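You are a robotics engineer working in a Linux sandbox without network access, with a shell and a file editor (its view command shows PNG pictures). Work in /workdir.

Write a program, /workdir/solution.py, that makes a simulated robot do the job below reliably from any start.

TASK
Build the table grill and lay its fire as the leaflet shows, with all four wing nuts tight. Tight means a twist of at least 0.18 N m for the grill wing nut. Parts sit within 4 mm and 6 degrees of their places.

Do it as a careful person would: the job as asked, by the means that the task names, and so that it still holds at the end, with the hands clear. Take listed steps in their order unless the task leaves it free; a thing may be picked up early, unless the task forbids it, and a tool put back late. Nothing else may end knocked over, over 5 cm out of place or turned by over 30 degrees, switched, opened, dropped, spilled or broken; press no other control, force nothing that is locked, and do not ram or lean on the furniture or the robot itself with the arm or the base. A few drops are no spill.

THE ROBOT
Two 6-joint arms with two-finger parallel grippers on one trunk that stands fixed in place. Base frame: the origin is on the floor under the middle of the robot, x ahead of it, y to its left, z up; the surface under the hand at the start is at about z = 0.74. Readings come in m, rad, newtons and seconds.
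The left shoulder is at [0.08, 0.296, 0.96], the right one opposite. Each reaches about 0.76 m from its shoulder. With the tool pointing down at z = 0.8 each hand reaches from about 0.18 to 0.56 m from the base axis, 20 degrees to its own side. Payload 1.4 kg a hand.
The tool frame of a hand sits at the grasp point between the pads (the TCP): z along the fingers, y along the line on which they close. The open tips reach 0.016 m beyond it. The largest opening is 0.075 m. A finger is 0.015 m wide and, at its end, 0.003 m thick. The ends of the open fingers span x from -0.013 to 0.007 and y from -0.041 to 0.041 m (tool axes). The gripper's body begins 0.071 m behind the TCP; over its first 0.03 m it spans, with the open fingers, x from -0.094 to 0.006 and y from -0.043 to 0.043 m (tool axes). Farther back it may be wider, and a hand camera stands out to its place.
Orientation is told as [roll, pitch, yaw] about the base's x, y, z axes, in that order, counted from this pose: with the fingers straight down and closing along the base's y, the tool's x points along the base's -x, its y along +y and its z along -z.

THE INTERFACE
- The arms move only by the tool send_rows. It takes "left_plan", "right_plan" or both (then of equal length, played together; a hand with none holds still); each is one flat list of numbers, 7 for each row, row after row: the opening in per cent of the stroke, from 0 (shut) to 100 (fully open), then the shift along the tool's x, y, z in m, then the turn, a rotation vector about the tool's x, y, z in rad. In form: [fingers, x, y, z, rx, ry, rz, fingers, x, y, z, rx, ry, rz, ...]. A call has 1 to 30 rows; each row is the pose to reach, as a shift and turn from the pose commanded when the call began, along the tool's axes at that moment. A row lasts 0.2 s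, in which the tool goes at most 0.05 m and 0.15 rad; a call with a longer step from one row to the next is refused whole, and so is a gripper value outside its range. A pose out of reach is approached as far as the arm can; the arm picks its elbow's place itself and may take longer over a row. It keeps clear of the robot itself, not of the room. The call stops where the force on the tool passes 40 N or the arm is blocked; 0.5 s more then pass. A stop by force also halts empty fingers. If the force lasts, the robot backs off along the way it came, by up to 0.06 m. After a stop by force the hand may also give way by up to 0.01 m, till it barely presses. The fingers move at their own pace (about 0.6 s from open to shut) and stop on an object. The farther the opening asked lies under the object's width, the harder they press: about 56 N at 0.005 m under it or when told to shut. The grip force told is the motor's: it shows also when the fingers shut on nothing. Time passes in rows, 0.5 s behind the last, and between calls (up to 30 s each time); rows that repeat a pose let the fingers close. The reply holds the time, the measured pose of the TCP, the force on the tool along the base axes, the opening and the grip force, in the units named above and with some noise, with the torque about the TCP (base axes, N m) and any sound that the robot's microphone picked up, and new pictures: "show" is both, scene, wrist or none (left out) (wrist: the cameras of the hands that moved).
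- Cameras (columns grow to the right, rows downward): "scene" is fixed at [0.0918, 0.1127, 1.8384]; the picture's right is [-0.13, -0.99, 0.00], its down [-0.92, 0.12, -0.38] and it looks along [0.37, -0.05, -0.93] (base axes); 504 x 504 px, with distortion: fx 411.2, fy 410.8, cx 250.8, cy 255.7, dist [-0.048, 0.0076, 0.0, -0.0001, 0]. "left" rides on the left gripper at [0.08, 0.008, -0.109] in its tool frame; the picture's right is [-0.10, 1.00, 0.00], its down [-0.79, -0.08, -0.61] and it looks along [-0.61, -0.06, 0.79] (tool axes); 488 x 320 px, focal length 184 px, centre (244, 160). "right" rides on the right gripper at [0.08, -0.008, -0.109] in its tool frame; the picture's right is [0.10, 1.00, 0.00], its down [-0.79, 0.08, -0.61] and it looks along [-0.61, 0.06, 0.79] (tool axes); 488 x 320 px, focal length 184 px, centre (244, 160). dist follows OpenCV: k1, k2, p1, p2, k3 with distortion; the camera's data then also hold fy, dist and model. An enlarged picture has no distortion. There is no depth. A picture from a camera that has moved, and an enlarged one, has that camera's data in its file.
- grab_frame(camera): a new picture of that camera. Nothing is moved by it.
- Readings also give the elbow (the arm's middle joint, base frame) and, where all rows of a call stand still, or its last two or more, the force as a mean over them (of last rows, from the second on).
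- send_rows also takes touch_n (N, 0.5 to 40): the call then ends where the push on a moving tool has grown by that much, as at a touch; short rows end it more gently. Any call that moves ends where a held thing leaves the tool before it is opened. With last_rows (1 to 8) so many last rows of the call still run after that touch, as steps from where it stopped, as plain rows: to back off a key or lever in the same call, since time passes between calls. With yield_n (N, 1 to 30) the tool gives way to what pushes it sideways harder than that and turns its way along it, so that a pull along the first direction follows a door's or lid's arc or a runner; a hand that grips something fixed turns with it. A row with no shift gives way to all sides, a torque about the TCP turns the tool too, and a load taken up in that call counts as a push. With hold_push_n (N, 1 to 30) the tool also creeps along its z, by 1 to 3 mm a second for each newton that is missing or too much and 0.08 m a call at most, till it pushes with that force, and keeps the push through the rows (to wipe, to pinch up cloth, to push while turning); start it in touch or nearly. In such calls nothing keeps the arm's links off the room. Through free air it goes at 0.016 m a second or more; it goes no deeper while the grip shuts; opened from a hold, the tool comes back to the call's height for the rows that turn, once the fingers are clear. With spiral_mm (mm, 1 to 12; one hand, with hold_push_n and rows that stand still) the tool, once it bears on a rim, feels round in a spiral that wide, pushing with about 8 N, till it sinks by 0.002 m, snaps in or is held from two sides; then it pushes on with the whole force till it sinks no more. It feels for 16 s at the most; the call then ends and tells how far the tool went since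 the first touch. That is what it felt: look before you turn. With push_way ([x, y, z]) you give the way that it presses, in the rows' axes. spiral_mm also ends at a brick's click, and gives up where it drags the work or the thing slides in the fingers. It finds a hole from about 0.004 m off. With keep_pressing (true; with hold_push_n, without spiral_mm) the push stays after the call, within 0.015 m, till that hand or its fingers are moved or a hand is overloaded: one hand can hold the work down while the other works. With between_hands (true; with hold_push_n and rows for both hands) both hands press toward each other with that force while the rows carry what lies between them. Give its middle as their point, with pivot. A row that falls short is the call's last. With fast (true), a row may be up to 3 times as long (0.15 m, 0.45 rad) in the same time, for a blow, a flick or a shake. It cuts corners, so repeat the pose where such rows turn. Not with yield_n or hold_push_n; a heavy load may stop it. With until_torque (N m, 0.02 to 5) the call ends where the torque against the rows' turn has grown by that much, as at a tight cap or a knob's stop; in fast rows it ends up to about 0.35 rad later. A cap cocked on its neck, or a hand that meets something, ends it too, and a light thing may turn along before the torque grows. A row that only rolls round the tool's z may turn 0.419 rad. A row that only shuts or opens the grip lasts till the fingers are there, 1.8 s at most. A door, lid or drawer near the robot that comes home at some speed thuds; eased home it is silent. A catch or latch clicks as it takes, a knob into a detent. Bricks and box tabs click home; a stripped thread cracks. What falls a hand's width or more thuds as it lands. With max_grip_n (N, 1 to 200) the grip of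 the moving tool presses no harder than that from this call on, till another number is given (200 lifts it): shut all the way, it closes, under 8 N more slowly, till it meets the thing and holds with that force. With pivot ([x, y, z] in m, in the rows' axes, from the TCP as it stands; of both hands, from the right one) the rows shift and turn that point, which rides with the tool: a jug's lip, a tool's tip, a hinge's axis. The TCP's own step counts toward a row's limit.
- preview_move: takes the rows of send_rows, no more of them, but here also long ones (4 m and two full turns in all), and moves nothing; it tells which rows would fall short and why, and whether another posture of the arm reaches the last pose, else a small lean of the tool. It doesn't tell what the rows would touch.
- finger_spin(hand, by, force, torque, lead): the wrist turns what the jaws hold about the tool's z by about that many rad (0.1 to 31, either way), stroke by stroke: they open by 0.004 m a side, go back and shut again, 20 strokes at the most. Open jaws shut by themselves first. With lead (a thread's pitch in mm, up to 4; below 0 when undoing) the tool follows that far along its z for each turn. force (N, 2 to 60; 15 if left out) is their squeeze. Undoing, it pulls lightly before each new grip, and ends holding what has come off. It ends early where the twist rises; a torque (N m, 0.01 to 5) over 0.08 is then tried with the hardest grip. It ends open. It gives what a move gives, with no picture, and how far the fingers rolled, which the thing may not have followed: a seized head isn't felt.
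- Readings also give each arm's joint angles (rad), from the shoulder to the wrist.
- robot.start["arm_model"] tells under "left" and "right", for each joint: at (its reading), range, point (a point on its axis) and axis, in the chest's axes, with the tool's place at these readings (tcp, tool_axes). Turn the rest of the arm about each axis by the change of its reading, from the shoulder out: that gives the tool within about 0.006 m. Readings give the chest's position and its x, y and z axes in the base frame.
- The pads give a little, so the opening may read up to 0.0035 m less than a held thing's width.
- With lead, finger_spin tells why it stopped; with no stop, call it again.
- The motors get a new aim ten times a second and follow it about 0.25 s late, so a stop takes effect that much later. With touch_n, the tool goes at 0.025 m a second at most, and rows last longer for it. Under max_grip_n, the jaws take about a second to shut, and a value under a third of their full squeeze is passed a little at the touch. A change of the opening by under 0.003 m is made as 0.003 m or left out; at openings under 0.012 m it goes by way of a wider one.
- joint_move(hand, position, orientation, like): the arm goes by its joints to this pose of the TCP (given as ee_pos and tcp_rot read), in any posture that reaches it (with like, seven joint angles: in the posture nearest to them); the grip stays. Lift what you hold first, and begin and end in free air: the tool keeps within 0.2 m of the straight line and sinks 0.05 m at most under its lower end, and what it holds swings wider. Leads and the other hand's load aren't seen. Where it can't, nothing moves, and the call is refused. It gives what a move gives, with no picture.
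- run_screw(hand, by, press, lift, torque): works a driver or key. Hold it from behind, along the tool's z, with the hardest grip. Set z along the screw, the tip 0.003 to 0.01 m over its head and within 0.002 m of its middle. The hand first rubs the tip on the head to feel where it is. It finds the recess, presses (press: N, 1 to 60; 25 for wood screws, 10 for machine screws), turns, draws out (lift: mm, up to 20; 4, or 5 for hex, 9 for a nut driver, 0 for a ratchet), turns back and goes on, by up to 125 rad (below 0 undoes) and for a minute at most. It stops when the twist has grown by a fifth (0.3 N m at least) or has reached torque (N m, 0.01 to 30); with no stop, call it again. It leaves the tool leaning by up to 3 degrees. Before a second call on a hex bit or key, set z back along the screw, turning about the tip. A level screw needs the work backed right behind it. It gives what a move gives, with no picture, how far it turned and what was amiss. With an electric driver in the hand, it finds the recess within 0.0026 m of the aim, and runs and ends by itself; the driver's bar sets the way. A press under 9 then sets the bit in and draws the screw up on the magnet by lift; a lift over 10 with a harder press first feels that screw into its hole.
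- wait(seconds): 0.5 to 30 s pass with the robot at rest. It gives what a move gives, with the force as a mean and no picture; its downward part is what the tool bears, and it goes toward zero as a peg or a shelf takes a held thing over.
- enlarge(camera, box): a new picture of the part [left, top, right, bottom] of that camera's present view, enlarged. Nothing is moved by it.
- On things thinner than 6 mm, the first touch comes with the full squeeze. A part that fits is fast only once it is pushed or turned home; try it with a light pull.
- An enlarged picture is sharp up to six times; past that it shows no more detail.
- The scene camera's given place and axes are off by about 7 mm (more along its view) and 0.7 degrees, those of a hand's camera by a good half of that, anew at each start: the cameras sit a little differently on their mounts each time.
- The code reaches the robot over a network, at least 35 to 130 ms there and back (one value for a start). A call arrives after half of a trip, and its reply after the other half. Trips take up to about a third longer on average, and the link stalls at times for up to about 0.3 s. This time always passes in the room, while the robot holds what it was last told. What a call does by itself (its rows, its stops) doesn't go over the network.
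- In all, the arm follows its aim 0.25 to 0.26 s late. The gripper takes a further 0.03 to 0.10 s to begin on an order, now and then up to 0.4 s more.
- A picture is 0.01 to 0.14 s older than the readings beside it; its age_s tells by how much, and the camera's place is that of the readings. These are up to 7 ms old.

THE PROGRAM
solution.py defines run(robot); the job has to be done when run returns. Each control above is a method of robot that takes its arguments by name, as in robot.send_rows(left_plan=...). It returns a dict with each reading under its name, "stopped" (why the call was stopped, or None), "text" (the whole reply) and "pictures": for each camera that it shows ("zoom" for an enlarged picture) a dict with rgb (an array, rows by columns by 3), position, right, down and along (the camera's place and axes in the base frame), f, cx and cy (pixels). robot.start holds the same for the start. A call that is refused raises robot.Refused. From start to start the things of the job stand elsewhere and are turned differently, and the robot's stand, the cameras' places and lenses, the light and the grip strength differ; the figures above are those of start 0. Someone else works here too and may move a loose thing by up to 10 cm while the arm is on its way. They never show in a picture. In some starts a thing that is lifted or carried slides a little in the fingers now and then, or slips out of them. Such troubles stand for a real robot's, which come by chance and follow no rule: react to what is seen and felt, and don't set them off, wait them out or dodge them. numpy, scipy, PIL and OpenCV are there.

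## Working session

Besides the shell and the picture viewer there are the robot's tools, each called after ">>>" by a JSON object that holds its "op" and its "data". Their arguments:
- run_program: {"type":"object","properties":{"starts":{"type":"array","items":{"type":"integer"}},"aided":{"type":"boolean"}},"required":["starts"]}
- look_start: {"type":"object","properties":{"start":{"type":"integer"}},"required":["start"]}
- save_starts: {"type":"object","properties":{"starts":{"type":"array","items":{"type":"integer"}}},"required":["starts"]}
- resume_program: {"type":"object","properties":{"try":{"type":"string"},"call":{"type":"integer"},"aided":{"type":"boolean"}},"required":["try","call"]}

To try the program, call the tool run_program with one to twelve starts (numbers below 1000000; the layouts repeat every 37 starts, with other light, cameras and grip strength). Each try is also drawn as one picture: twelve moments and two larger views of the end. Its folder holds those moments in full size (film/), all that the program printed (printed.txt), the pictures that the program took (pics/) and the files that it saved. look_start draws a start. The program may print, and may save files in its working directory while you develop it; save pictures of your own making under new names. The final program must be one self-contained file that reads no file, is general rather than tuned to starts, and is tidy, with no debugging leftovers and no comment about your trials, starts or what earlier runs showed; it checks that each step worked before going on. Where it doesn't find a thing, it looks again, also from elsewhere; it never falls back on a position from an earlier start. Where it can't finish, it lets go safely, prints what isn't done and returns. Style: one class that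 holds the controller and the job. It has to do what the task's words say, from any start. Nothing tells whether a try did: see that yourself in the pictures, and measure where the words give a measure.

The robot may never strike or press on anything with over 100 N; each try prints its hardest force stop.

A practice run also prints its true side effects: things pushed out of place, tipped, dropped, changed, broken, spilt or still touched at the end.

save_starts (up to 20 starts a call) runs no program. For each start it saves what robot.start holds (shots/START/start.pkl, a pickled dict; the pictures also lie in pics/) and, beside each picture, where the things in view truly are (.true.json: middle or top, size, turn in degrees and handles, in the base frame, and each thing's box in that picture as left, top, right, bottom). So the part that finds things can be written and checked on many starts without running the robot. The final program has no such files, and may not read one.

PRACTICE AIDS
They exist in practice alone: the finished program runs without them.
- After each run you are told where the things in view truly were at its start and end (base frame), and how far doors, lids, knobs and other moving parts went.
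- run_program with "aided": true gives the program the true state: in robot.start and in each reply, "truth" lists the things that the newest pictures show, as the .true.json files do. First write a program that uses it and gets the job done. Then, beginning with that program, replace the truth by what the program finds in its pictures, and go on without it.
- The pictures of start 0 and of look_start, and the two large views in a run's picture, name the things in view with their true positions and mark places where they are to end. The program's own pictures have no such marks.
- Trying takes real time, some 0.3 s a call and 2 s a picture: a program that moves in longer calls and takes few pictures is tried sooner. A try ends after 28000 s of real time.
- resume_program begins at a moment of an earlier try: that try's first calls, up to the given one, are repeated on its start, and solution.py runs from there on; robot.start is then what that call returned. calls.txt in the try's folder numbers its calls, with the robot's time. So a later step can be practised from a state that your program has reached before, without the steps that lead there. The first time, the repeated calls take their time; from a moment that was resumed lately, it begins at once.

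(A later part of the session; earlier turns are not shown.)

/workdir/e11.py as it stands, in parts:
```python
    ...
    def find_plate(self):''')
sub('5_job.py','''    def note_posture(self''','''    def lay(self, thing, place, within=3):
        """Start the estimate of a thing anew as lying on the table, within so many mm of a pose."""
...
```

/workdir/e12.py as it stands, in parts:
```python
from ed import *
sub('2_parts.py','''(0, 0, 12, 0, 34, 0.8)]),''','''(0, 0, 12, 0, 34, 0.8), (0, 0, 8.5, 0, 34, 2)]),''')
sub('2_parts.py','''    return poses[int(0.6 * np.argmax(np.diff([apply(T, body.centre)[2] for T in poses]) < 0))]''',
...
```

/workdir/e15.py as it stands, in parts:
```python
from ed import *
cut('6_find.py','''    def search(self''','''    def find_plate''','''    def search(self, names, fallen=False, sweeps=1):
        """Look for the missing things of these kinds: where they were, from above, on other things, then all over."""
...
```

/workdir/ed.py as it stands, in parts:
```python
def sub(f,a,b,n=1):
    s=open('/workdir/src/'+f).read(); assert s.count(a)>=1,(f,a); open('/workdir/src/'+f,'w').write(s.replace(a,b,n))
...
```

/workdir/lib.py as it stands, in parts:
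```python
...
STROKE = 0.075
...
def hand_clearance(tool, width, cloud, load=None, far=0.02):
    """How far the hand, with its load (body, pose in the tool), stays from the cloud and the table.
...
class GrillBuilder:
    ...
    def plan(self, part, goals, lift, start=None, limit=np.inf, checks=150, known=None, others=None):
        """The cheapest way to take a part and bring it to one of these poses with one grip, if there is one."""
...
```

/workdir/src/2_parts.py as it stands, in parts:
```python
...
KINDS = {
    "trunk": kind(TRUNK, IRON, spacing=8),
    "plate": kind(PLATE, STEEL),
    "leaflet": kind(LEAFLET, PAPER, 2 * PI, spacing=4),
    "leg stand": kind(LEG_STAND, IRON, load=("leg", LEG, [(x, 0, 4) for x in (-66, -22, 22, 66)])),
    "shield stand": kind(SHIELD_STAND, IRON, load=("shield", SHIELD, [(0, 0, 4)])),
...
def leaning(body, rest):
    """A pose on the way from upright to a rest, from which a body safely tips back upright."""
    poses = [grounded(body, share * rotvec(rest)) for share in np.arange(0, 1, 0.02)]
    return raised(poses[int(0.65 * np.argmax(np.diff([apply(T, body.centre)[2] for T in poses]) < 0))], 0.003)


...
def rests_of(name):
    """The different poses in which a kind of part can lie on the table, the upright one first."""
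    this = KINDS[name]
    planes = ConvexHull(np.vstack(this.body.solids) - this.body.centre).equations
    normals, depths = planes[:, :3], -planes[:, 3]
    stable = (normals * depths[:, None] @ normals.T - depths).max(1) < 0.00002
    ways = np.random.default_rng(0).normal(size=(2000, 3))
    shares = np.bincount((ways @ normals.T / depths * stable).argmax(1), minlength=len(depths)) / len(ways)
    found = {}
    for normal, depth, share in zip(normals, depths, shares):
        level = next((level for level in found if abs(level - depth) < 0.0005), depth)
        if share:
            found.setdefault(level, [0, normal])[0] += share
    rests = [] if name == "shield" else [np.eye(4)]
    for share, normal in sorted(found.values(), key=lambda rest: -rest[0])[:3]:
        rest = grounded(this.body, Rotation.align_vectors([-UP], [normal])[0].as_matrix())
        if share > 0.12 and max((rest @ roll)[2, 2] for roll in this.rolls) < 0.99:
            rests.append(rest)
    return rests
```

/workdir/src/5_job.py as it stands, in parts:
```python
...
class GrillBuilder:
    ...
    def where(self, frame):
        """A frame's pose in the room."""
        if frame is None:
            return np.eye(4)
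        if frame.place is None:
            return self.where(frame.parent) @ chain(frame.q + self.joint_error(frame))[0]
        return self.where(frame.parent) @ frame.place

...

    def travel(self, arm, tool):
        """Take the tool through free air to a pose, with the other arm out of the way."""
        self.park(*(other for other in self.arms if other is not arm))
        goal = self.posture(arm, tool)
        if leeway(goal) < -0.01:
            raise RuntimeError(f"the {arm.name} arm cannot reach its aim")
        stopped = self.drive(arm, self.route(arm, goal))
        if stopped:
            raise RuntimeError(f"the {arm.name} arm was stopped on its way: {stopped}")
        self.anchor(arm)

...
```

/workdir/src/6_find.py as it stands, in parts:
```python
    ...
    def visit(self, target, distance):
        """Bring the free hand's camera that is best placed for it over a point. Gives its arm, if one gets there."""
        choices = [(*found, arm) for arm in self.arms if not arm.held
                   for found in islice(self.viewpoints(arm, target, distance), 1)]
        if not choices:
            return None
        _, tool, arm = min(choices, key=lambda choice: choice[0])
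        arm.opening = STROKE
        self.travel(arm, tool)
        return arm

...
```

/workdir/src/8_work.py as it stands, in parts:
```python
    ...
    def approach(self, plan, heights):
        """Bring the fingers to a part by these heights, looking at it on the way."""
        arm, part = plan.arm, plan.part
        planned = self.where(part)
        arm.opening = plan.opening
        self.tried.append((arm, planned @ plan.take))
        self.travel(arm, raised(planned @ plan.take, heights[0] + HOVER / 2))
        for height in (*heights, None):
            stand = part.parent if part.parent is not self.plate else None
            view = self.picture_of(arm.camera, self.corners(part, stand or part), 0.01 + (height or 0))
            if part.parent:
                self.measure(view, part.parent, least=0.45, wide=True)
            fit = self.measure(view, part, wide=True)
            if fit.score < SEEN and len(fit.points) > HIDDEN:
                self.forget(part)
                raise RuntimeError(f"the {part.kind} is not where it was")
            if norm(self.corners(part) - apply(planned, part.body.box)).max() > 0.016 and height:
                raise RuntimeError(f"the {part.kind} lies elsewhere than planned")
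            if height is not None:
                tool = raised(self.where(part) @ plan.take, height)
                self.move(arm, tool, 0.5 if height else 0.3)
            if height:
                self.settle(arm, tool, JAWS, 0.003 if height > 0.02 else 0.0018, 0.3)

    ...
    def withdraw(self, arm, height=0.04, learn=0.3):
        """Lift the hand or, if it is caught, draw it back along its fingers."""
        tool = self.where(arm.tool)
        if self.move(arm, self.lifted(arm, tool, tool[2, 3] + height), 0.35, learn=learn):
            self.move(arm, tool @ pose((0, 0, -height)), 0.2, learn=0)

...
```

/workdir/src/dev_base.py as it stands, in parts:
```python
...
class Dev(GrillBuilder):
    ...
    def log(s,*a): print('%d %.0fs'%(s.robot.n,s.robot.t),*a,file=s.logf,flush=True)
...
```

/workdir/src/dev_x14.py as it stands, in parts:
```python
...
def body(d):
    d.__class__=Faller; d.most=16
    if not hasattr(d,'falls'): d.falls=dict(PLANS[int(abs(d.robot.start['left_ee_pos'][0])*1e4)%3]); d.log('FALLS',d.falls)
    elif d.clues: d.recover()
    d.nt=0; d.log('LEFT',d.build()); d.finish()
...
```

```bash
cd /workdir; sed -n 291,511p src/8_work.py; cat src/dev_base.py src/dev_show.py src/dev_x8.py src/dev_x14.py
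```

```text
        return self.drive(arm, self.posture(arm, np.array(tools)), speed, learn=0, **options)

    def hand_yaw(self, arm, near):
        T = self.where(arm.tool)
        return near + wrap(np.arctan2(-T[0, 1], T[1, 1]) - near)

    def find_wings(self, arm, nut):
        """See how a nut stands on its stud."""
        view = self.picture_of(arm.camera, self.corners(nut), 0.045)
        self.measure(view, self.plate, least=0.45)
        self.put(nut, self.plate, flat(*nut.place[:3, 3], yaw_of(nut.place)), spread_of(0.8, (10, 10, 80)))
        if self.measure(view, nut).score < 0.6:
            places = [nut.place @ flat(0, 0, 0, turn) for turn in np.arange(8) * PI / 8]
            if self.best_of(view, nut, places, spread_of(1.5, (0, 0, 120))).score < SEEN:
                self.withdraw(arm, 0.025)
                self.inspect([nut])
                raise RuntimeError("a wing nut was lost from sight")

    def stroke(self, arm, nut, tilt, first, last):
        """Turn the gripped nut on. Tells whether it has come tight."""
        quick = nut.turned + first - last < TURNS - 2
        stopped = self.twist(arm, nut, tilt, first, last, -0.001, 2.8 if quick else 0.8, fast=quick, until_torque=0.22)
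        for _ in range(8 if stopped else 0):
            yaw = self.hand_yaw(arm, (first + last) / 2)
            if yaw < last + 0.05:
                break
            self.twist(arm, nut, tilt, yaw, yaw - 0.12, speed=0.4)
            if self.reply[f"{arm.name}_ft_torque"][2] > TIGHT:
                return True
        return False

    def tighten(self, nut):
        """Turn a nut down its thread, stroke by stroke, till it bears the twist."""
        arm, tilt, top, bottom = self.widest_stroke(nut)
        yaw = None
        for _ in range(70):
            # The pads take the hub or the wings' tips, whichever lets the stroke begin sooner.
            wings = yaw_of(self.where(nut))
            quarters = np.floor((top + 0.2 - wings) / (PI / 2))
            first = min(wings + quarters * PI / 2, top)
            last = max(bottom, first - PI if top - first < 0.5 else top - 0.15 - PI)
            arm.opening = 0.048
            if yaw is None:
                self.travel(arm, raised(tool_pose(apply(self.where(nut), NUT_GRIP), first, tilt) @ pose(-PAD), 0.02))
            else:
                self.twist(arm, nut, tilt, yaw, first, 0.003, 2.8, fast=True)
            self.find_wings(arm, nut)
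            grip = tool_pose(apply(self.where(nut), NUT_GRIP), first, tilt) @ pose(-PAD)
            if yaw is None:
                self.settle(arm, raised(grip, 0.02), JAWS, 0.003, 0.3)
            self.move(arm, grip, speed=0.4)
            self.close_in(arm, grip, 0.0024 if nut.turned else 0.0014)
            self.set_fingers(arm, 0, max_grip_n=200)
            first = self.hand_yaw(arm, first)
            tight = self.stroke(arm, nut, tilt, first, last)
            yaw = self.hand_yaw(arm, (first + last) / 2)
            nut.turned += first - yaw
            nut.place = nut.place @ flat(0, 0, (yaw - first) / (2 * PI) * MM, yaw - first)
            arm.opening = 0.048
            self.drive(arm, [arm.joints.q], learn=0)
            if tight:
                self.withdraw(arm, 0.025)
                self.find_wings(arm, nut)
                if nut.place[2, 3] < nut.seat[2, 3] + 0.002:
                    nut.tight = True
                    return
                yaw = None
        raise RuntimeError("a wing nut does not come tight")

    # ------------------------------------------------------------ the job

    def prepare(self):
        """Find the things and learn the errors of the arms and the cameras."""
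        self.survey(list(self.missing()))
        self.search(["plate"], sweeps=2)
        if not self.plate:
            raise RuntimeError("the foot plate is not found")
        for arm in self.arms:
            self.calibrate(arm)
        for stand in self.all("leg stand") + self.all("shield stand"):
            self.scan(stand.place[:2, 3], list(self.missing()))
        self.search(list(self.missing()))

    def find_pockets(self, bowl):
        """See from near by on which side the bowl has its pockets."""
        arm = self.visit(self.where(bowl)[:3, 3], 0.25) or self.visit(self.where(bowl)[:3, 3], 0.32)
        view = self.picture_of(arm.camera if arm else self.scene, self.corners(bowl), 0.03)
        self.measure(view, bowl, wide=True)
        if self.best_of(view, bowl, [bowl.place, bowl.place @ flat(0, 0, 0, PI)], np.zeros(6)).score < SEEN:
            self.forget(bowl)
            raise RuntimeError("the bowl is not where it was")

    def give_up_on(self, name):
        """Forget the loose parts of a kind, to find them anew."""
        for part in self.due(name):
            self.forget(part)
        raise RuntimeError(f"no grip brings the {name} to its place")

    def mount(self, plan):
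        """Take a part and put it in its place, trying anew from above if it does not go in."""
        self.take(plan)
        for left in range(6 if plan.part.kind == "shield" else 2)[::-1]:
            try:
                self.set_in(plan)
                break
            except RuntimeError:
                if not (left and plan.arm.held):
                    raise
                self.withdraw(plan.arm, KINDS[plan.part.kind].lead * MM + 0.01)
        self.leave(plan)

    def make_room(self):
        """Move a part that could not be gripped with the grill standing beside it. Tells whether there was one."""
        near = [part for name in ORDER[3:-1] for part in self.loose(name)
                if self.drags < 6 and norm((part.place - self.plate.place)[:2, 3]) < 0.21]
        for part in near:
            if not self.plan(part, [part.place], 0, limit=3, others=self.foreseen(part)):
                plan = self.plan(part, [part.place], 0, limit=3)
                drag = not plan and self.distance(part.place[:3, 3]) < 0.45 and self.plan_drag(part)
                self.drags += bool(plan or drag)
                if plan:
                    self.take(plan)
                    self.put_aside(plan.arm)
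                elif drag:
                    self.drag(drag)
                if plan or drag:
                    return True
        return False

    def shift_on(self, name):
        """Bring a loose part to its place or, where no grip does that well, to one from where it goes better."""
        if name == "bowl":
            self.find_pockets(self.loose(name)[0])
        for part in self.loose(name):
            if part.parent is None and part.place[2, 2] < 0.5 and len(KINDS[name].rolls) > 1:
                self.face_up(part)
        plan = self.plan_step(name)
        relay = self.plan_relay(name, plan)
        if not (plan or relay):
            relay = next(filter(None, map(self.plan_turn, self.due(name))), None)
        handy = any(way.cost < 18 - 10 * self.where(way.part)[2, 2] + 2 * self.drags for way in (plan, relay) if way)
        hard = [part for part in self.due(name) if part.parent is None and not handy]
        drag = next(filter(None, map(self.plan_drag, hard)), None)
        if drag:
            self.drags += 1
            self.drag(drag)
        elif relay:
            self.take(relay)
            self.set_down(relay.arm, relay.spot, relay.rest)
        elif plan:
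            self.mount(plan)
            self.drags = 0
        else:
            self.give_up_on(name)

    def advance(self, name):
        """Do the next piece of work in the step for a kind of part. Tells whether the step is done."""
        seated = [part for part in self.all(name) if part.seat is not None]
        slack = [part for part in seated if name == "nut" and not part.tight]
        if slack:
            self.tighten(slack[0])
        elif len(seated) == len(KINDS[name].seats):
            self.inspect(self.all("log") + seated if name == "lighter" else [])
            return True
        elif not self.loose(name):
            self.search([other for other in self.missing() if other.startswith(name)], True, 2)
            if not self.loose(name):
                raise RuntimeError(f"the {name} is not found")
        elif seated or name != "leg" or not self.make_room():
            self.shift_on(name)
            self.tried = []
        return False

    def recover(self):
        """After a trouble: free the hands, lift them clear, and look for what has gone astray."""
        for arm in self.arms:
            if arm.held:
                self.withdraw(arm, 0.02)
                self.put_aside(arm)
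            elif not arm.parked:
                self.set_fingers(arm, max(arm.opening, arm.width + 0.01))
                self.withdraw(arm, 0.03)
        self.search([name for name, _ in self.clues], True)

    def build(self):
        """Work through the leaflet. Gives the steps that are not done."""
        left, troubles, troubled, ready = ORDER, 0, False, False
        for _ in range(150):
            try:
                if troubled:
                    self.recover()
                troubled = False
                if not ready:
                    self.prepare()
                    ready = True
                # A step whose part has left its seat again is taken up anew.
                undone = [name for name in ORDER if name in left or self.loose(name) or name in self.missing()]
                if self.advance(undone[0]):
                    left, troubles = undone[1:], 0
            except (RuntimeError, ValueError, self.robot.Refused) as trouble:
                print(f"Trouble: {trouble}")
                troubles, troubled = troubles + 1, True
            if not left or troubles > 12:
                break
        return left

    def finish(self):
        """Set down what a hand may still hold, and take both hands clear."""
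        for arm, action in product(self.arms, (self.put_aside, self.park)):
            try:
                if arm.held or action == self.park:
                    action(arm)
            except (RuntimeError, ValueError, self.robot.Refused) as trouble:
                print(f"Trouble: {trouble}")


def run(robot):
    builder = GrillBuilder(robot)
    left = builder.build()
    builder.finish()
    print(f"Not done: {', '.join(left)}." if left else "The grill is built and its fire is laid.")
# ---- dev only
import pickle, time, signal, os, sys, traceback, json
np.set_printoptions(precision=1, suppress=True, linewidth=200)
class Tap:
    def __init__(s, robot): s.r=robot; s.start=robot.start; s.Refused=robot.Refused; s.n=0; s.t=0; s.f=open('calls.log','w'); s.last=robot.start; s.true={}
    def __getattr__(s, name):
        def f(**k):
            r=getattr(s.r,name)(**k); s.n+=1; s.t=r.get('time',s.t)
            tr=r.get('truth')
            if tr:
                tr=tr['things'] if isinstance(tr,dict) else tr
                for n in {t['name'] for t in tr}: s.true[n]=[t for t in tr if t['name']==n]
            if name!='enlarge':
                s.last=r
                extra={a:(len(b)//7 if a.endswith('plan') else b) for a,b in k.items() if a not in('position','orientation')}
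                keep=[l for l in r['text'].split('\n') if not l.startswith(('left_','right_','chest','time'))]
                h='left' if 'left_plan' in k or k.get('hand')=='left' else 'right'
                print(s.n,s.t,name,extra,r['stopped'],r[h+'_contact_force'],r[h+'_ft_torque'],r[h+'_grip_width'],r[h+'_grip_force'],keep,file=s.f,flush=True)
            return r
        return f
def overlay(view,fits,path):
    im=(255*(np.clip(view.rgb,0,255)/255.)**.7).astype(np.uint8)[...,::-1].copy()
    for f in fits:
        for p,w in zip(project(view,apply(f.T,f.points)),f.fits):
            cv2.circle(im,tuple((p*16).round().astype(int).tolist()),8,(0,255,0) if w>.3 else (255,0,255),-1,cv2.LINE_AA,4)
    cv2.imwrite(path,im,[cv2.IMWRITE_JPEG_QUALITY,88])
class Dev(GrillBuilder):
    def __init__(s, robot, resume=None):
        tap=Tap(robot); s.t0=time.time(); s.logf=open('log.txt','w'); os.makedirs('o',exist_ok=True); os.makedirs('ck',exist_ok=True)
        if resume:
            st,n,start=pickle.load(open(resume,'rb')); s.__dict__.update(st); tap.n=n; tap.start=start; s.robot=tap
            for t in s.things: t.body=KINDS[t.kind].body
            for a in s.arms: a.__dict__.setdefault('friction',FRICTION)
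            [s.__dict__.setdefault(k,[]) for k in('clues','tried','phantoms')]; s.clues=[c for c in s.clues if isinstance(c,tuple)]; s.prepared=1; s.__dict__.setdefault('drags',0); s.nt=0
            if not s.__dict__.get('sites'): s.sites=[s.where(t)[:2,3] for t in s.things if t.kind!='trunk']
            for f in s.frames:
                if hasattr(f,'kind'): f.body=KINDS[f.kind].body
            s.reply=robot.start
        else: super().__init__(tap)
    def log(s,*a): print('%d %.0fs'%(s.robot.n,s.robot.t),*a,file=s.logf,flush=True)
    def checkpoint(s,tag):
        st={k:v for k,v in s.__dict__.items() if k not in('robot','logf','t0','reply') and not callable(v)}
        fs=[f for f in s.frames if hasattr(f,'kind')]
        for t in fs: t.body=None
        pickle.dump((st,s.robot.n,s.robot.start),open(f'ck/{s.robot.n}.pkl','wb'))
        for t in fs: t.body=KINDS[t.kind].body
        s.log('== CHECKPOINT',tag,'real %.0f cpu %.0f'%(time.time()-s.t0,time.process_time()))
    def picture(s,*a,**k):
        v=super().picture(*a,**k); v.n=s.robot.n; v.shown=[]; return v
    def measure(s,view,frame,*a,**k):
        f=super().measure(view,frame,*a,**k); view.shown.append(f); overlay(view,view.shown,'o/%04d.jpg'%view.n)
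        s.log('   see',frame.name,'%.2f'%f.score,len(f.points),f.step*1000,'m%.1f'%norm(f.moved)); return f
    def send(s,arm,aims,**k):
        r=super().send(arm,aims,**k)
        if r and 'torque' not in r: s.log('   STOP',r)
        return r
    def anchor(s,arm):
        had=arm.aim is not None; T=s.where(arm.tool); n=s.robot.n; super().anchor(arm); m=(s.where(arm.tool)-T)[:3,3]*1000
        if n==s.robot.n: s.log('  ANCHOR refused')
        elif had and norm(m)>2: s.log('  anchor moved',m)
    def move(s,arm,tool,*a,**k):
        r=super().move(arm,tool,*a,**k)
        if 'force' in k: s.log('  forced',np.array(k['force']),'z %.1f'%(s.where(arm.tool)[2,3]*1000),'off',(s.where(arm.tool)-tool)[:3,3]*1000,'F',s.reply[arm.name+'_contact_force'],'w %.1f'%(arm.width*1000),s.reply[arm.name+'_grip_force'])
        return r
    def terr(s,part):
        def one(p):
            key={'plate':'foot plate','leg':'grill leg','nut':'wing nut','lighter':'firelighter'}.get(p.kind,p.kind)
            c=[t for n,l in s.robot.true.items() if n.endswith(key) for t in l]
            if not c: return None
            T=s.where(p); e=apply(T,(p.body.low+p.body.high)/2*(0,0,1)); t=min(c,key=lambda t:norm(np.array(t['centre'])-e))
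            return np.r_[(e-t['centre'])*1000,np.degrees(wrap(yaw_of(T)-np.radians(t['yaw']),KINDS[p.kind].period))],t['tilt']
        ref=[b for b in s.all('bowl') if b.seat is not None and b is not part]
        a,b=one(part),one(ref[0] if ref else s.plate)
        return '' if a is None or b is None else 'E'+str(a[0]-b[0])+'t%d'%a[1]
    def take(s,plan):
        show(s,plan); super().take(plan); s.log('  held',unstep(pose(-PAD)@plan.part.place@plan.hold@pose(PAD))*1000,'w%.1f'%(plan.arm.width*1000))
    def lower(s,plan,shift,*a):
        o=super().lower(plan,shift,*a); s.log('  lower',np.array(shift)*1000,'->',o*1000,'F%.0f'%s.reply[plan.arm.name+'_contact_force'][2],s.terr(plan.part)); return o
    def nudge(s,arm,tool,points,upward):
        m=lambda:(apply(s.where(arm.tool),points)-apply(tool,points)).mean(0)*1000
        a=m(); q=arm.joints.q; r=super().nudge(arm,tool,points,upward); s.log('   see nudge',a,'->',m(),(arm.joints.q-q)*1000); return r
    def leave(s,plan):
        super().leave(plan); s.log('RESULT',unstep(inv(plan.seat)@plan.part.place)*1000,s.terr(plan.part))
    def find_wings(s,arm,nut):
        super().find_wings(arm,nut); s.log('   see wings',(nut.place-nut.seat)[:3,3]*1000,'yaw %.0f'%np.degrees(wrap(yaw_of(s.where(nut)),PI)))
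    def stroke(s,arm,nut,tilt,first,last):
        w=arm.width; m=(apply(s.where(arm.tool),PAD)-apply(s.where(nut),NUT_GRIP))*1000; r=super().stroke(arm,nut,tilt,first,last)
        s.log('  stroke %s tilt %.1f %.2f>%.2f at %.2f sum %.1f w %.0f T %.2f h %.1f'%(arm.name[0],tilt,first,last,s.hand_yaw(arm,last),nut.turned,w*1000,s.reply[arm.name+'_ft_torque'][2],(nut.place-nut.seat)[2,3]*1000),m,r); return r
    def set_down(s,arm,spot,rest=np.eye(4)): s.log('RELAY to',spot[:3,3]*1000,'%.0f'%np.degrees(yaw_of(spot)),'up %.2f'%rest[2,2]); return super().set_down(arm,spot,rest)
    def adopt(s,view,name,place,rest,lodged):
        if s.robot.t>30: s.log('ADOPT',name,place[:3,3]*1000,'up %.2f'%place[2,2],'lodged'*int(lodged))
        return super().adopt(view,name,place,rest,lodged)
    def advance(s,name):
        try: r=super().advance(name)
        except Exception as e:
            s.log('TROUBLE',name,repr(e)[:200],[f.name for f in traceback.extract_tb(e.__traceback__)][2:])
            s.nt=getattr(s,'nt',0)+1
            if s.nt>getattr(s,'most',7): raise TimeoutError('too many troubles')
            raise
        s.checkpoint(('DONE ' if r else 'piece ')+name); return r
    def recover(s):
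        try: super().recover()
        except Exception as e:
            s.log('TROUBLE in recover',repr(e)[:200],[f.name for f in traceback.extract_tb(e.__traceback__)][2:]); raise
        s.checkpoint('recovered')
    def prepare(s):
        if getattr(s,'prepared',0): return
        super().prepare(); s.prepared=1; s.checkpoint('prepared %s'%s.missing())
    def set_in(s,plan):
        try: super().set_in(plan)
        except Exception as e: s.log('  set_in failed',repr(e)[:200]); raise
    def forget(s,t,m=True): m and s.log('FORGET',t.name,s.where(t)[:3,3]*1000); super().forget(t,m)
    def scan(s,spot,*a,**k): s.log('  scan',np.array(spot[:2])*1000); super().scan(spot,*a,**k)
    def sitting(s,arm,parts):
        r=super().sitting(arm,parts); s.log('  sitting',[(p.kind,round(p.score,2),p in r) for p in parts]); return r
    def drag(s,plan):
        a=s.where(plan.part); T=a@plan.take
        s.log('DRAG',plan.part.name,plan.arm.name,a[:2,3]*1000,'by',plan.shift[:2]*1000,'at',apply(plan.take,(0.0015,0,.016))*1000,'lean %.0f p %.0f'%(np.degrees(np.arccos(-T[2,2])),plan.press))
        old=list(s.things)
        try: super().drag(plan)
        finally: s.log('  dragged',[((s.where(p)-a)[:2,3]*1000,'%.0f'%np.degrees(wrap(yaw_of(p.place)-yaw_of(a),PI))) for p in s.loose(plan.part.kind) if p not in old])
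def dev_run(robot, body, limit, resume=None):
    def boom(*a): raise TimeoutError('watchdog')
    signal.signal(signal.SIGALRM,boom); signal.alarm(limit); cv2.setNumThreads(1)
    if robot.start.get('time',1)>0:
        import glob
        for f in sorted(glob.glob('/workdir/runs/*/log.txt'))[::-1][:60]:
            for l in open(f):
                w=l.split()
                if not resume and 'CHECKPOINT' in l and abs(float(w[1][:-1])-robot.start['time'])<1.6:
                    ck=os.path.dirname(f)+'/ck/%s.pkl'%w[0]; st=pickle.load(open(ck,'rb'))[0]
                    if all(norm((a.foot@chain(a.joints.q)[0])[:3,3]-robot.start[a.name+'_ee_pos'])<.004 for a in st['arms']): resume=ck
        print(resume); assert resume
    d=Dev(robot,resume)
    try: body(d)
    except Exception: d.log(traceback.format_exc()); print(traceback.format_exc()[-32:])
    d.checkpoint('end')
def show(d,plan):
    T=d.where(plan.part)@plan.take; U=(d.goal(plan.part.kind,plan.seat) if hasattr(plan,'seat') else getattr(plan,'spot',plan.part.place))@plan.hold
    d.log('PLAN',plan.part.name,plan.arm.name,'cost %.1f'%plan.cost,'seat',plan.seat[:2,3]*1000 if hasattr(plan,'seat') else 'table','pad',apply(plan.hold,PAD)*1000,'tilt %.0f'%np.degrees(np.arcsin(-T[2,0])),'yaws %.0f %.0f'%(np.degrees(yaw_of(T@DOWN)),np.degrees(yaw_of(U@DOWN))),'%.0f %.0f'%(plan.opening*1000,plan.release*1000),'lean %.2f'%rotvec(inv(plan.hold)@plan.take)[0],'from',d.where(plan.part)[:2,3]*1000)
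def off(d,plan,tag): d.log('  ',tag,d.offset(plan.arm,plan.seat)*1000,'F',d.robot.last[plan.arm.name+'_contact_force'])
def body(d):
    d.nt=0; d.log('LEFT',d.build()); d.finish()
def run(robot): dev_run(robot,body,7200)
# practice: let chosen parts fall once, to exercise the recovery
PLANS=[dict(leg='mid',handle='top',nut='mid',log='top',lighter='mid'),dict(leg='lift',handle='mid',nut='top',grate='top',log='mid',lighter='top'),dict(pan='top',leg='top',nut='mid',log='top',lighter='lift',rack='top')]
class Faller(Dev):
    def set_in(s,plan):
        how=s.falls.pop(plan.part.kind,None); arm=plan.arm
        if not how: return super().set_in(plan)
        if how!='lift':
            path=s.route(arm,s.posture(arm,s.steer(arm,plan.seat,UP*(KINDS[plan.part.kind].lead*MM+.02))))
            s.park(*(o for o in s.arms if o is not arm))
            d=norm((s.tools_at(arm,path)-s.tools_at(arm,path[-1:]))[:,:2,3]); want=.03 if how=='top' else max(d[0]*.7,.03)
            s.drive(arm,path[:np.argmax(d<want)+1])
        part=plan.part; s.log('LETFALL',part.name,how,s.where(part)[:3,3]*1000,'on plate',(inv(s.plate.place)@s.where(part))[:2,3]*1000)
        s.forget(part); s.set_fingers(arm,STROKE); s.checkpoint('fell')
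        raise RuntimeError('fell')
    def tighten(s,nut): nut.tight=True
def body(d):
    d.__class__=Faller; d.most=16
    if not hasattr(d,'falls'): d.falls=dict(PLANS[int(abs(d.robot.start['left_ee_pos'][0])*1e4)%3]); d.log('FALLS',d.falls)
    elif d.clues: d.recover()
    d.nt=0; d.log('LEFT',d.build()); d.finish()
def run(robot): dev_run(robot,body,3000)
```

```bash
cd /workdir; cp -r src /tmp/src_bak_0300; cat > e20.py <<'EOF'
from ed import *
# 1 opening change only when clear
sub('5_job.py','''    def travel(self, arm, tool):
        """Take the tool through free air to a pose, with the other arm out of the way."""
''','''    def open_to(self, arm, opening):
        """Choose the opening for the next move; fingers that would meet something on their way are lifted first."""
        tool, cloud = self.where(arm.tool), self.cloud()
        if min(hand_clearance(tool, width, cloud) for width in np.linspace(arm.width, opening, 8)) < 0.002:
            self.withdraw(arm, 0.03)
        arm.opening = opening

    def travel(self, arm, tool):
        """Take the tool through free air to a pose, with the other arm out of the way."""
''')
sub('6_find.py','''        arm.opening = STROKE
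        self.travel(arm, tool)''','''        self.open_to(arm, STROKE)
        self.travel(arm, tool)''')
sub('8_work.py','''        arm.opening = plan.opening
        self.tried''','''        self.open_to(arm, plan.opening)
        self.tried''')
# 2 rests only for small parts
sub('2_parts.py','''    """The different poses in which a kind of part can lie on the table, the upright one first."""
    this = KINDS[name]
''','''    """The different poses in which a kind of part can lie on the table and be taken, the upright one first."""
    this, rests = KINDS[name], [] if name == "shield" else [np.eye(4)]
    if this.body.high[0] > 0.03:
        return rests
''')
sub('2_parts.py','''    rests = [] if name == "shield" else [np.eye(4)]
    for share''','''    for share''')
EOF
python3 e20.py; cat t52.py; cat E.sh; ls runs | tail -30
```

```text
import glob,re,sys,numpy as np,collections
kind=sys.argv[1]; lead=float(sys.argv[2]); pat=sys.argv[3:]
for f in sorted(sum([glob.glob(f'runs/{p}*/log.txt') for p in pat],[])):
    cur=None; out=[]
    for l in open(f):
        if ' PLAN ' in l: cur=l.split()[3]; first=True; (cur==kind and 'table' not in l) and out.append([])
        if cur==kind and ' lower ' in l and out:
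            a,b=[np.array(x.split(),float) for x in re.findall(r'\[([^\]]*)\]',l)[:2]]
            if a[2]>float(lead)-21 and a[2]>0 and (a[:2].any() or not out[-1]): out[-1].append(b[2])
    if any(out): print(f[5:-8],' | '.join(' '.join('%.1f'%z if z>lead-4 else '%.0f'%z for z in o[:7]) for o in out if o))
#!/bin/bash
# E.sh RUN a b : events between calls
awk -v a=$2 -v b=$3 '$1+0>=a && $1+0<=b' runs/$1/log.txt | grep -E "${P:-TROUBLE|FORGET|ADOPT|DRAG|dragged|STOP|failed|LEFT|LETFALL|PLAN|RELAY|RESULT}" | sed -E "s/  */ /g; s/\[ /[/g; s/RuntimeError//; s/'//g; s/ [0-9]+s / /; s/([0-9]{2,})\.[0-9]? ?\]/\1]/g; s/([0-9]{2,})\.[0-9]? /\1 /g; s/yaws.*lean/L/; s/shift_on, //" | cut -c1-${W:-130} | head -${N:-30}
052_start6
053_start16
053_start17
053_start18
054_start16
054_start24
055_start14
055_start17
055_start18
055_start5
055_start6
055_start7
055_start9
056_start14
056_start17
056_start18
056_start3
056_start4
056_start5
056_start7
056_start9
057_start0
058_start1
058_start11
058_start13
058_start19
058_start20
058_start21
058_start5
058_start9
```

```bash
cd /workdir; python3 t52.py leg 18 052 055 056 058; echo; python3 t52.py nut 11 052 055 056 058; echo; python3 t52.py handle 25 055 056 058; echo;  python3 t52.py bowl 28 055 056 058; echo; python3 t52.py shield 20 052 055 056; python3 t52.py grate 42 055 056 058
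```

```text
052_start10 12 | 14 | 10 | 16.9 16.7 16.7 16.7 16.5 12
052_start17 7 | 17.5 17.6 11 | 17.2 9 | 17.8 17.9 17.8 9
052_start18 16.4 16.2 16.5 16.6 11 | 11 | 18.0 11 | 9
052_start23 10 | 8 | 10 | 8 | 12
052_start6 8 | 17.7 18.3 18.3 10 | 14 | 10
056_start14 9 | 10 | 10 | 9
056_start17 15.8 18.2 17.9 18.1 17.9 18.0 18.1 | 11 | 17.2 17.0 12 | 9
056_start18 19.5 11 | 11 | 12 | 16.7 8
056_start3 9 | 18.1 9 | 18.3 18.7 18.5 9 | 14
056_start4 17.8 17.7 11 | 17.0 10 | 16.9 9 | 10
056_start5 9 | 11 | 18.5 9 | 9
056_start7 14 | 10 | 17.4 17.6 13 | 9
056_start9 17.2 17.5 10 | 17.0 16.8 16.9 13 | 10 | 11
058_start1 16.6 8 | 17.9 10 | 10 | 10
058_start11 11 | 18.3 18.5 14 | 11 | 10
058_start13 17.4 10 | 10 | 18.0 10 | 9
058_start19 16.4 17.0 17.1 13 | 10 | 17.0 16.9 17.7 12 | 17.4 8
058_start20 9 | 8 | 10 | 10
058_start21 9 16.9 16.9 14 | 16.4 16.1 15.9 16.0 15.9 15.8 | 16.5 16.5 16.5 16.6 16.4 16.5 16.3 | 44.7 44.5 44.4 44.3 44.2 44.9 45.3 | 17.7 17.7 17.7 17.7 17.5 17.5 17.8 | 7 | 17.7 8
058_start5 4 | 11 | 10 | 9
058_start9 17.3 12 | 10 | 9 | 9

052_start10 6 | 3 | 7.4 | 5
052_start17 7 | 5 | 12.2 11.7 11.4 6 | 7.3
052_start18 7 | 6 | 13.7 8.5 | 6
052_start23 6 | 7 | 6 | 7
052_start6 6 | 6 | 7 | 12.8 7.7
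056_start14 6 | 7 | 5 | 6
056_start18 7.4 | 5 | 5 | 4
056_start3 12.0 7 | 6 | 6 | 6
056_start4 7 | 7 | 7 | 7.1
056_start7 10.5 8.2 | 7.2 | 6 | 7.6
058_start1 6 | 6 | 6 | 7
058_start11 6 | 5 | 12.5 7.3 | 7
058_start19 6 | 6 | 6 | 6
058_start20 6 | 6 | 7.2 | 9.5 9.4 10.3 10.2 8.9 10.3 10.3
058_start21 9.4 6 | 7.9 | 5
058_start5 6 | 6 | 6
058_start9 6 | 6 | 6

056_start14 18 | 16
056_start17 25.8 17
056_start18 18 | 16
056_start3 23.7 | 15
056_start4 16 | 17
056_start5 19
056_start7 26.3 19 | 16
056_start9 21.7 17
058_start1 19 | 17
058_start11 18 | 18
058_start19 25.2 24.8 16 | 18
058_start20 18 | 15
058_start21 17 | 18
058_start5 17 | 16
058_start9 24.7 20 | 16

056_start14 7
056_start17 28.2 12
056_start18 9
056_start3 9
056_start4 8
056_start5 35.8 27.8 9
056_start7 37.2 29.5 12
056_start9 8
058_start1 25.2 24 9
058_start11 6
058_start13 27.8 23 28.0 22
058_start19 18 27.1 8
058_start20 28.7 12
058_start21 9
058_start5 35.9 28.2 12
058_start9 8

052_start10 10
052_start23 14
052_start6 21.9 11
056_start14 22.5 14
056_start18 22.0 15
056_start3 8
056_start7 20.0 10
056_start14 41.8 36
056_start18 32
056_start3 35
056_start4 35 38.1
056_start7 36
058_start1 36
058_start19 41.7 35
058_start20 36
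```

```bash
cd /workdir; cat > t55.py <<'EOF'
import glob,re,sys,numpy as np
rows=[]
for f in sorted(sum([glob.glob(f'runs/{p}*/log.txt') for p in ('050','051','052','055','056','058')],[])):
    cur=None; zs=[]
    for l in open(f):
        if ' PLAN ' in l: cur=l.split()[3]; zs=[]
        if cur=='leg' and ' lower ' in l:
            a,b=[np.array(x.split(),float) for x in re.findall(r'\[([^\]]*)\]',l)[:2]]; zs.append(b[2])
        if cur=='leg' and 'RESULT' in l and zs:
            land=[z for z in zs if 15.5<z<20]
            rows.append((zs[-1],np.mean(land) if land else np.nan,len(land)))
r=np.array(rows); print(len(r),r[:,0].mean(),r[:,0].std()); m=np.isfinite(r[:,1]); print(np.corrcoef(r[m,0],r[m,1])[0,1],(r[m,1]-r[m,0]).mean(),(r[m,1]-r[m,0]).std(),np.median(r[m,1]-r[m,0]))
for lo,hi in ((15,16.8),(16.8,17.4),(17.4,18),(18,20)):
    k=m&(r[:,1]>lo)&(r[:,1]<=hi); print(lo,hi,k.sum(),r[k,2].mean().round(1),np.median(r[k,0]).round(1))
print(np.median(r[~m,0]))
EOF
python3 t55.py
```

```text
84 -0.03214285714285715 0.5477574876769121
0.7282539727641029 17.54640625 0.4921036386889839 17.7
15 16.8 5 4.2 -1.0
16.8 17.4 11 1.7 -0.3
17.4 18 10 3.0 0.0
18 20 6 1.8 0.8
0.0
```

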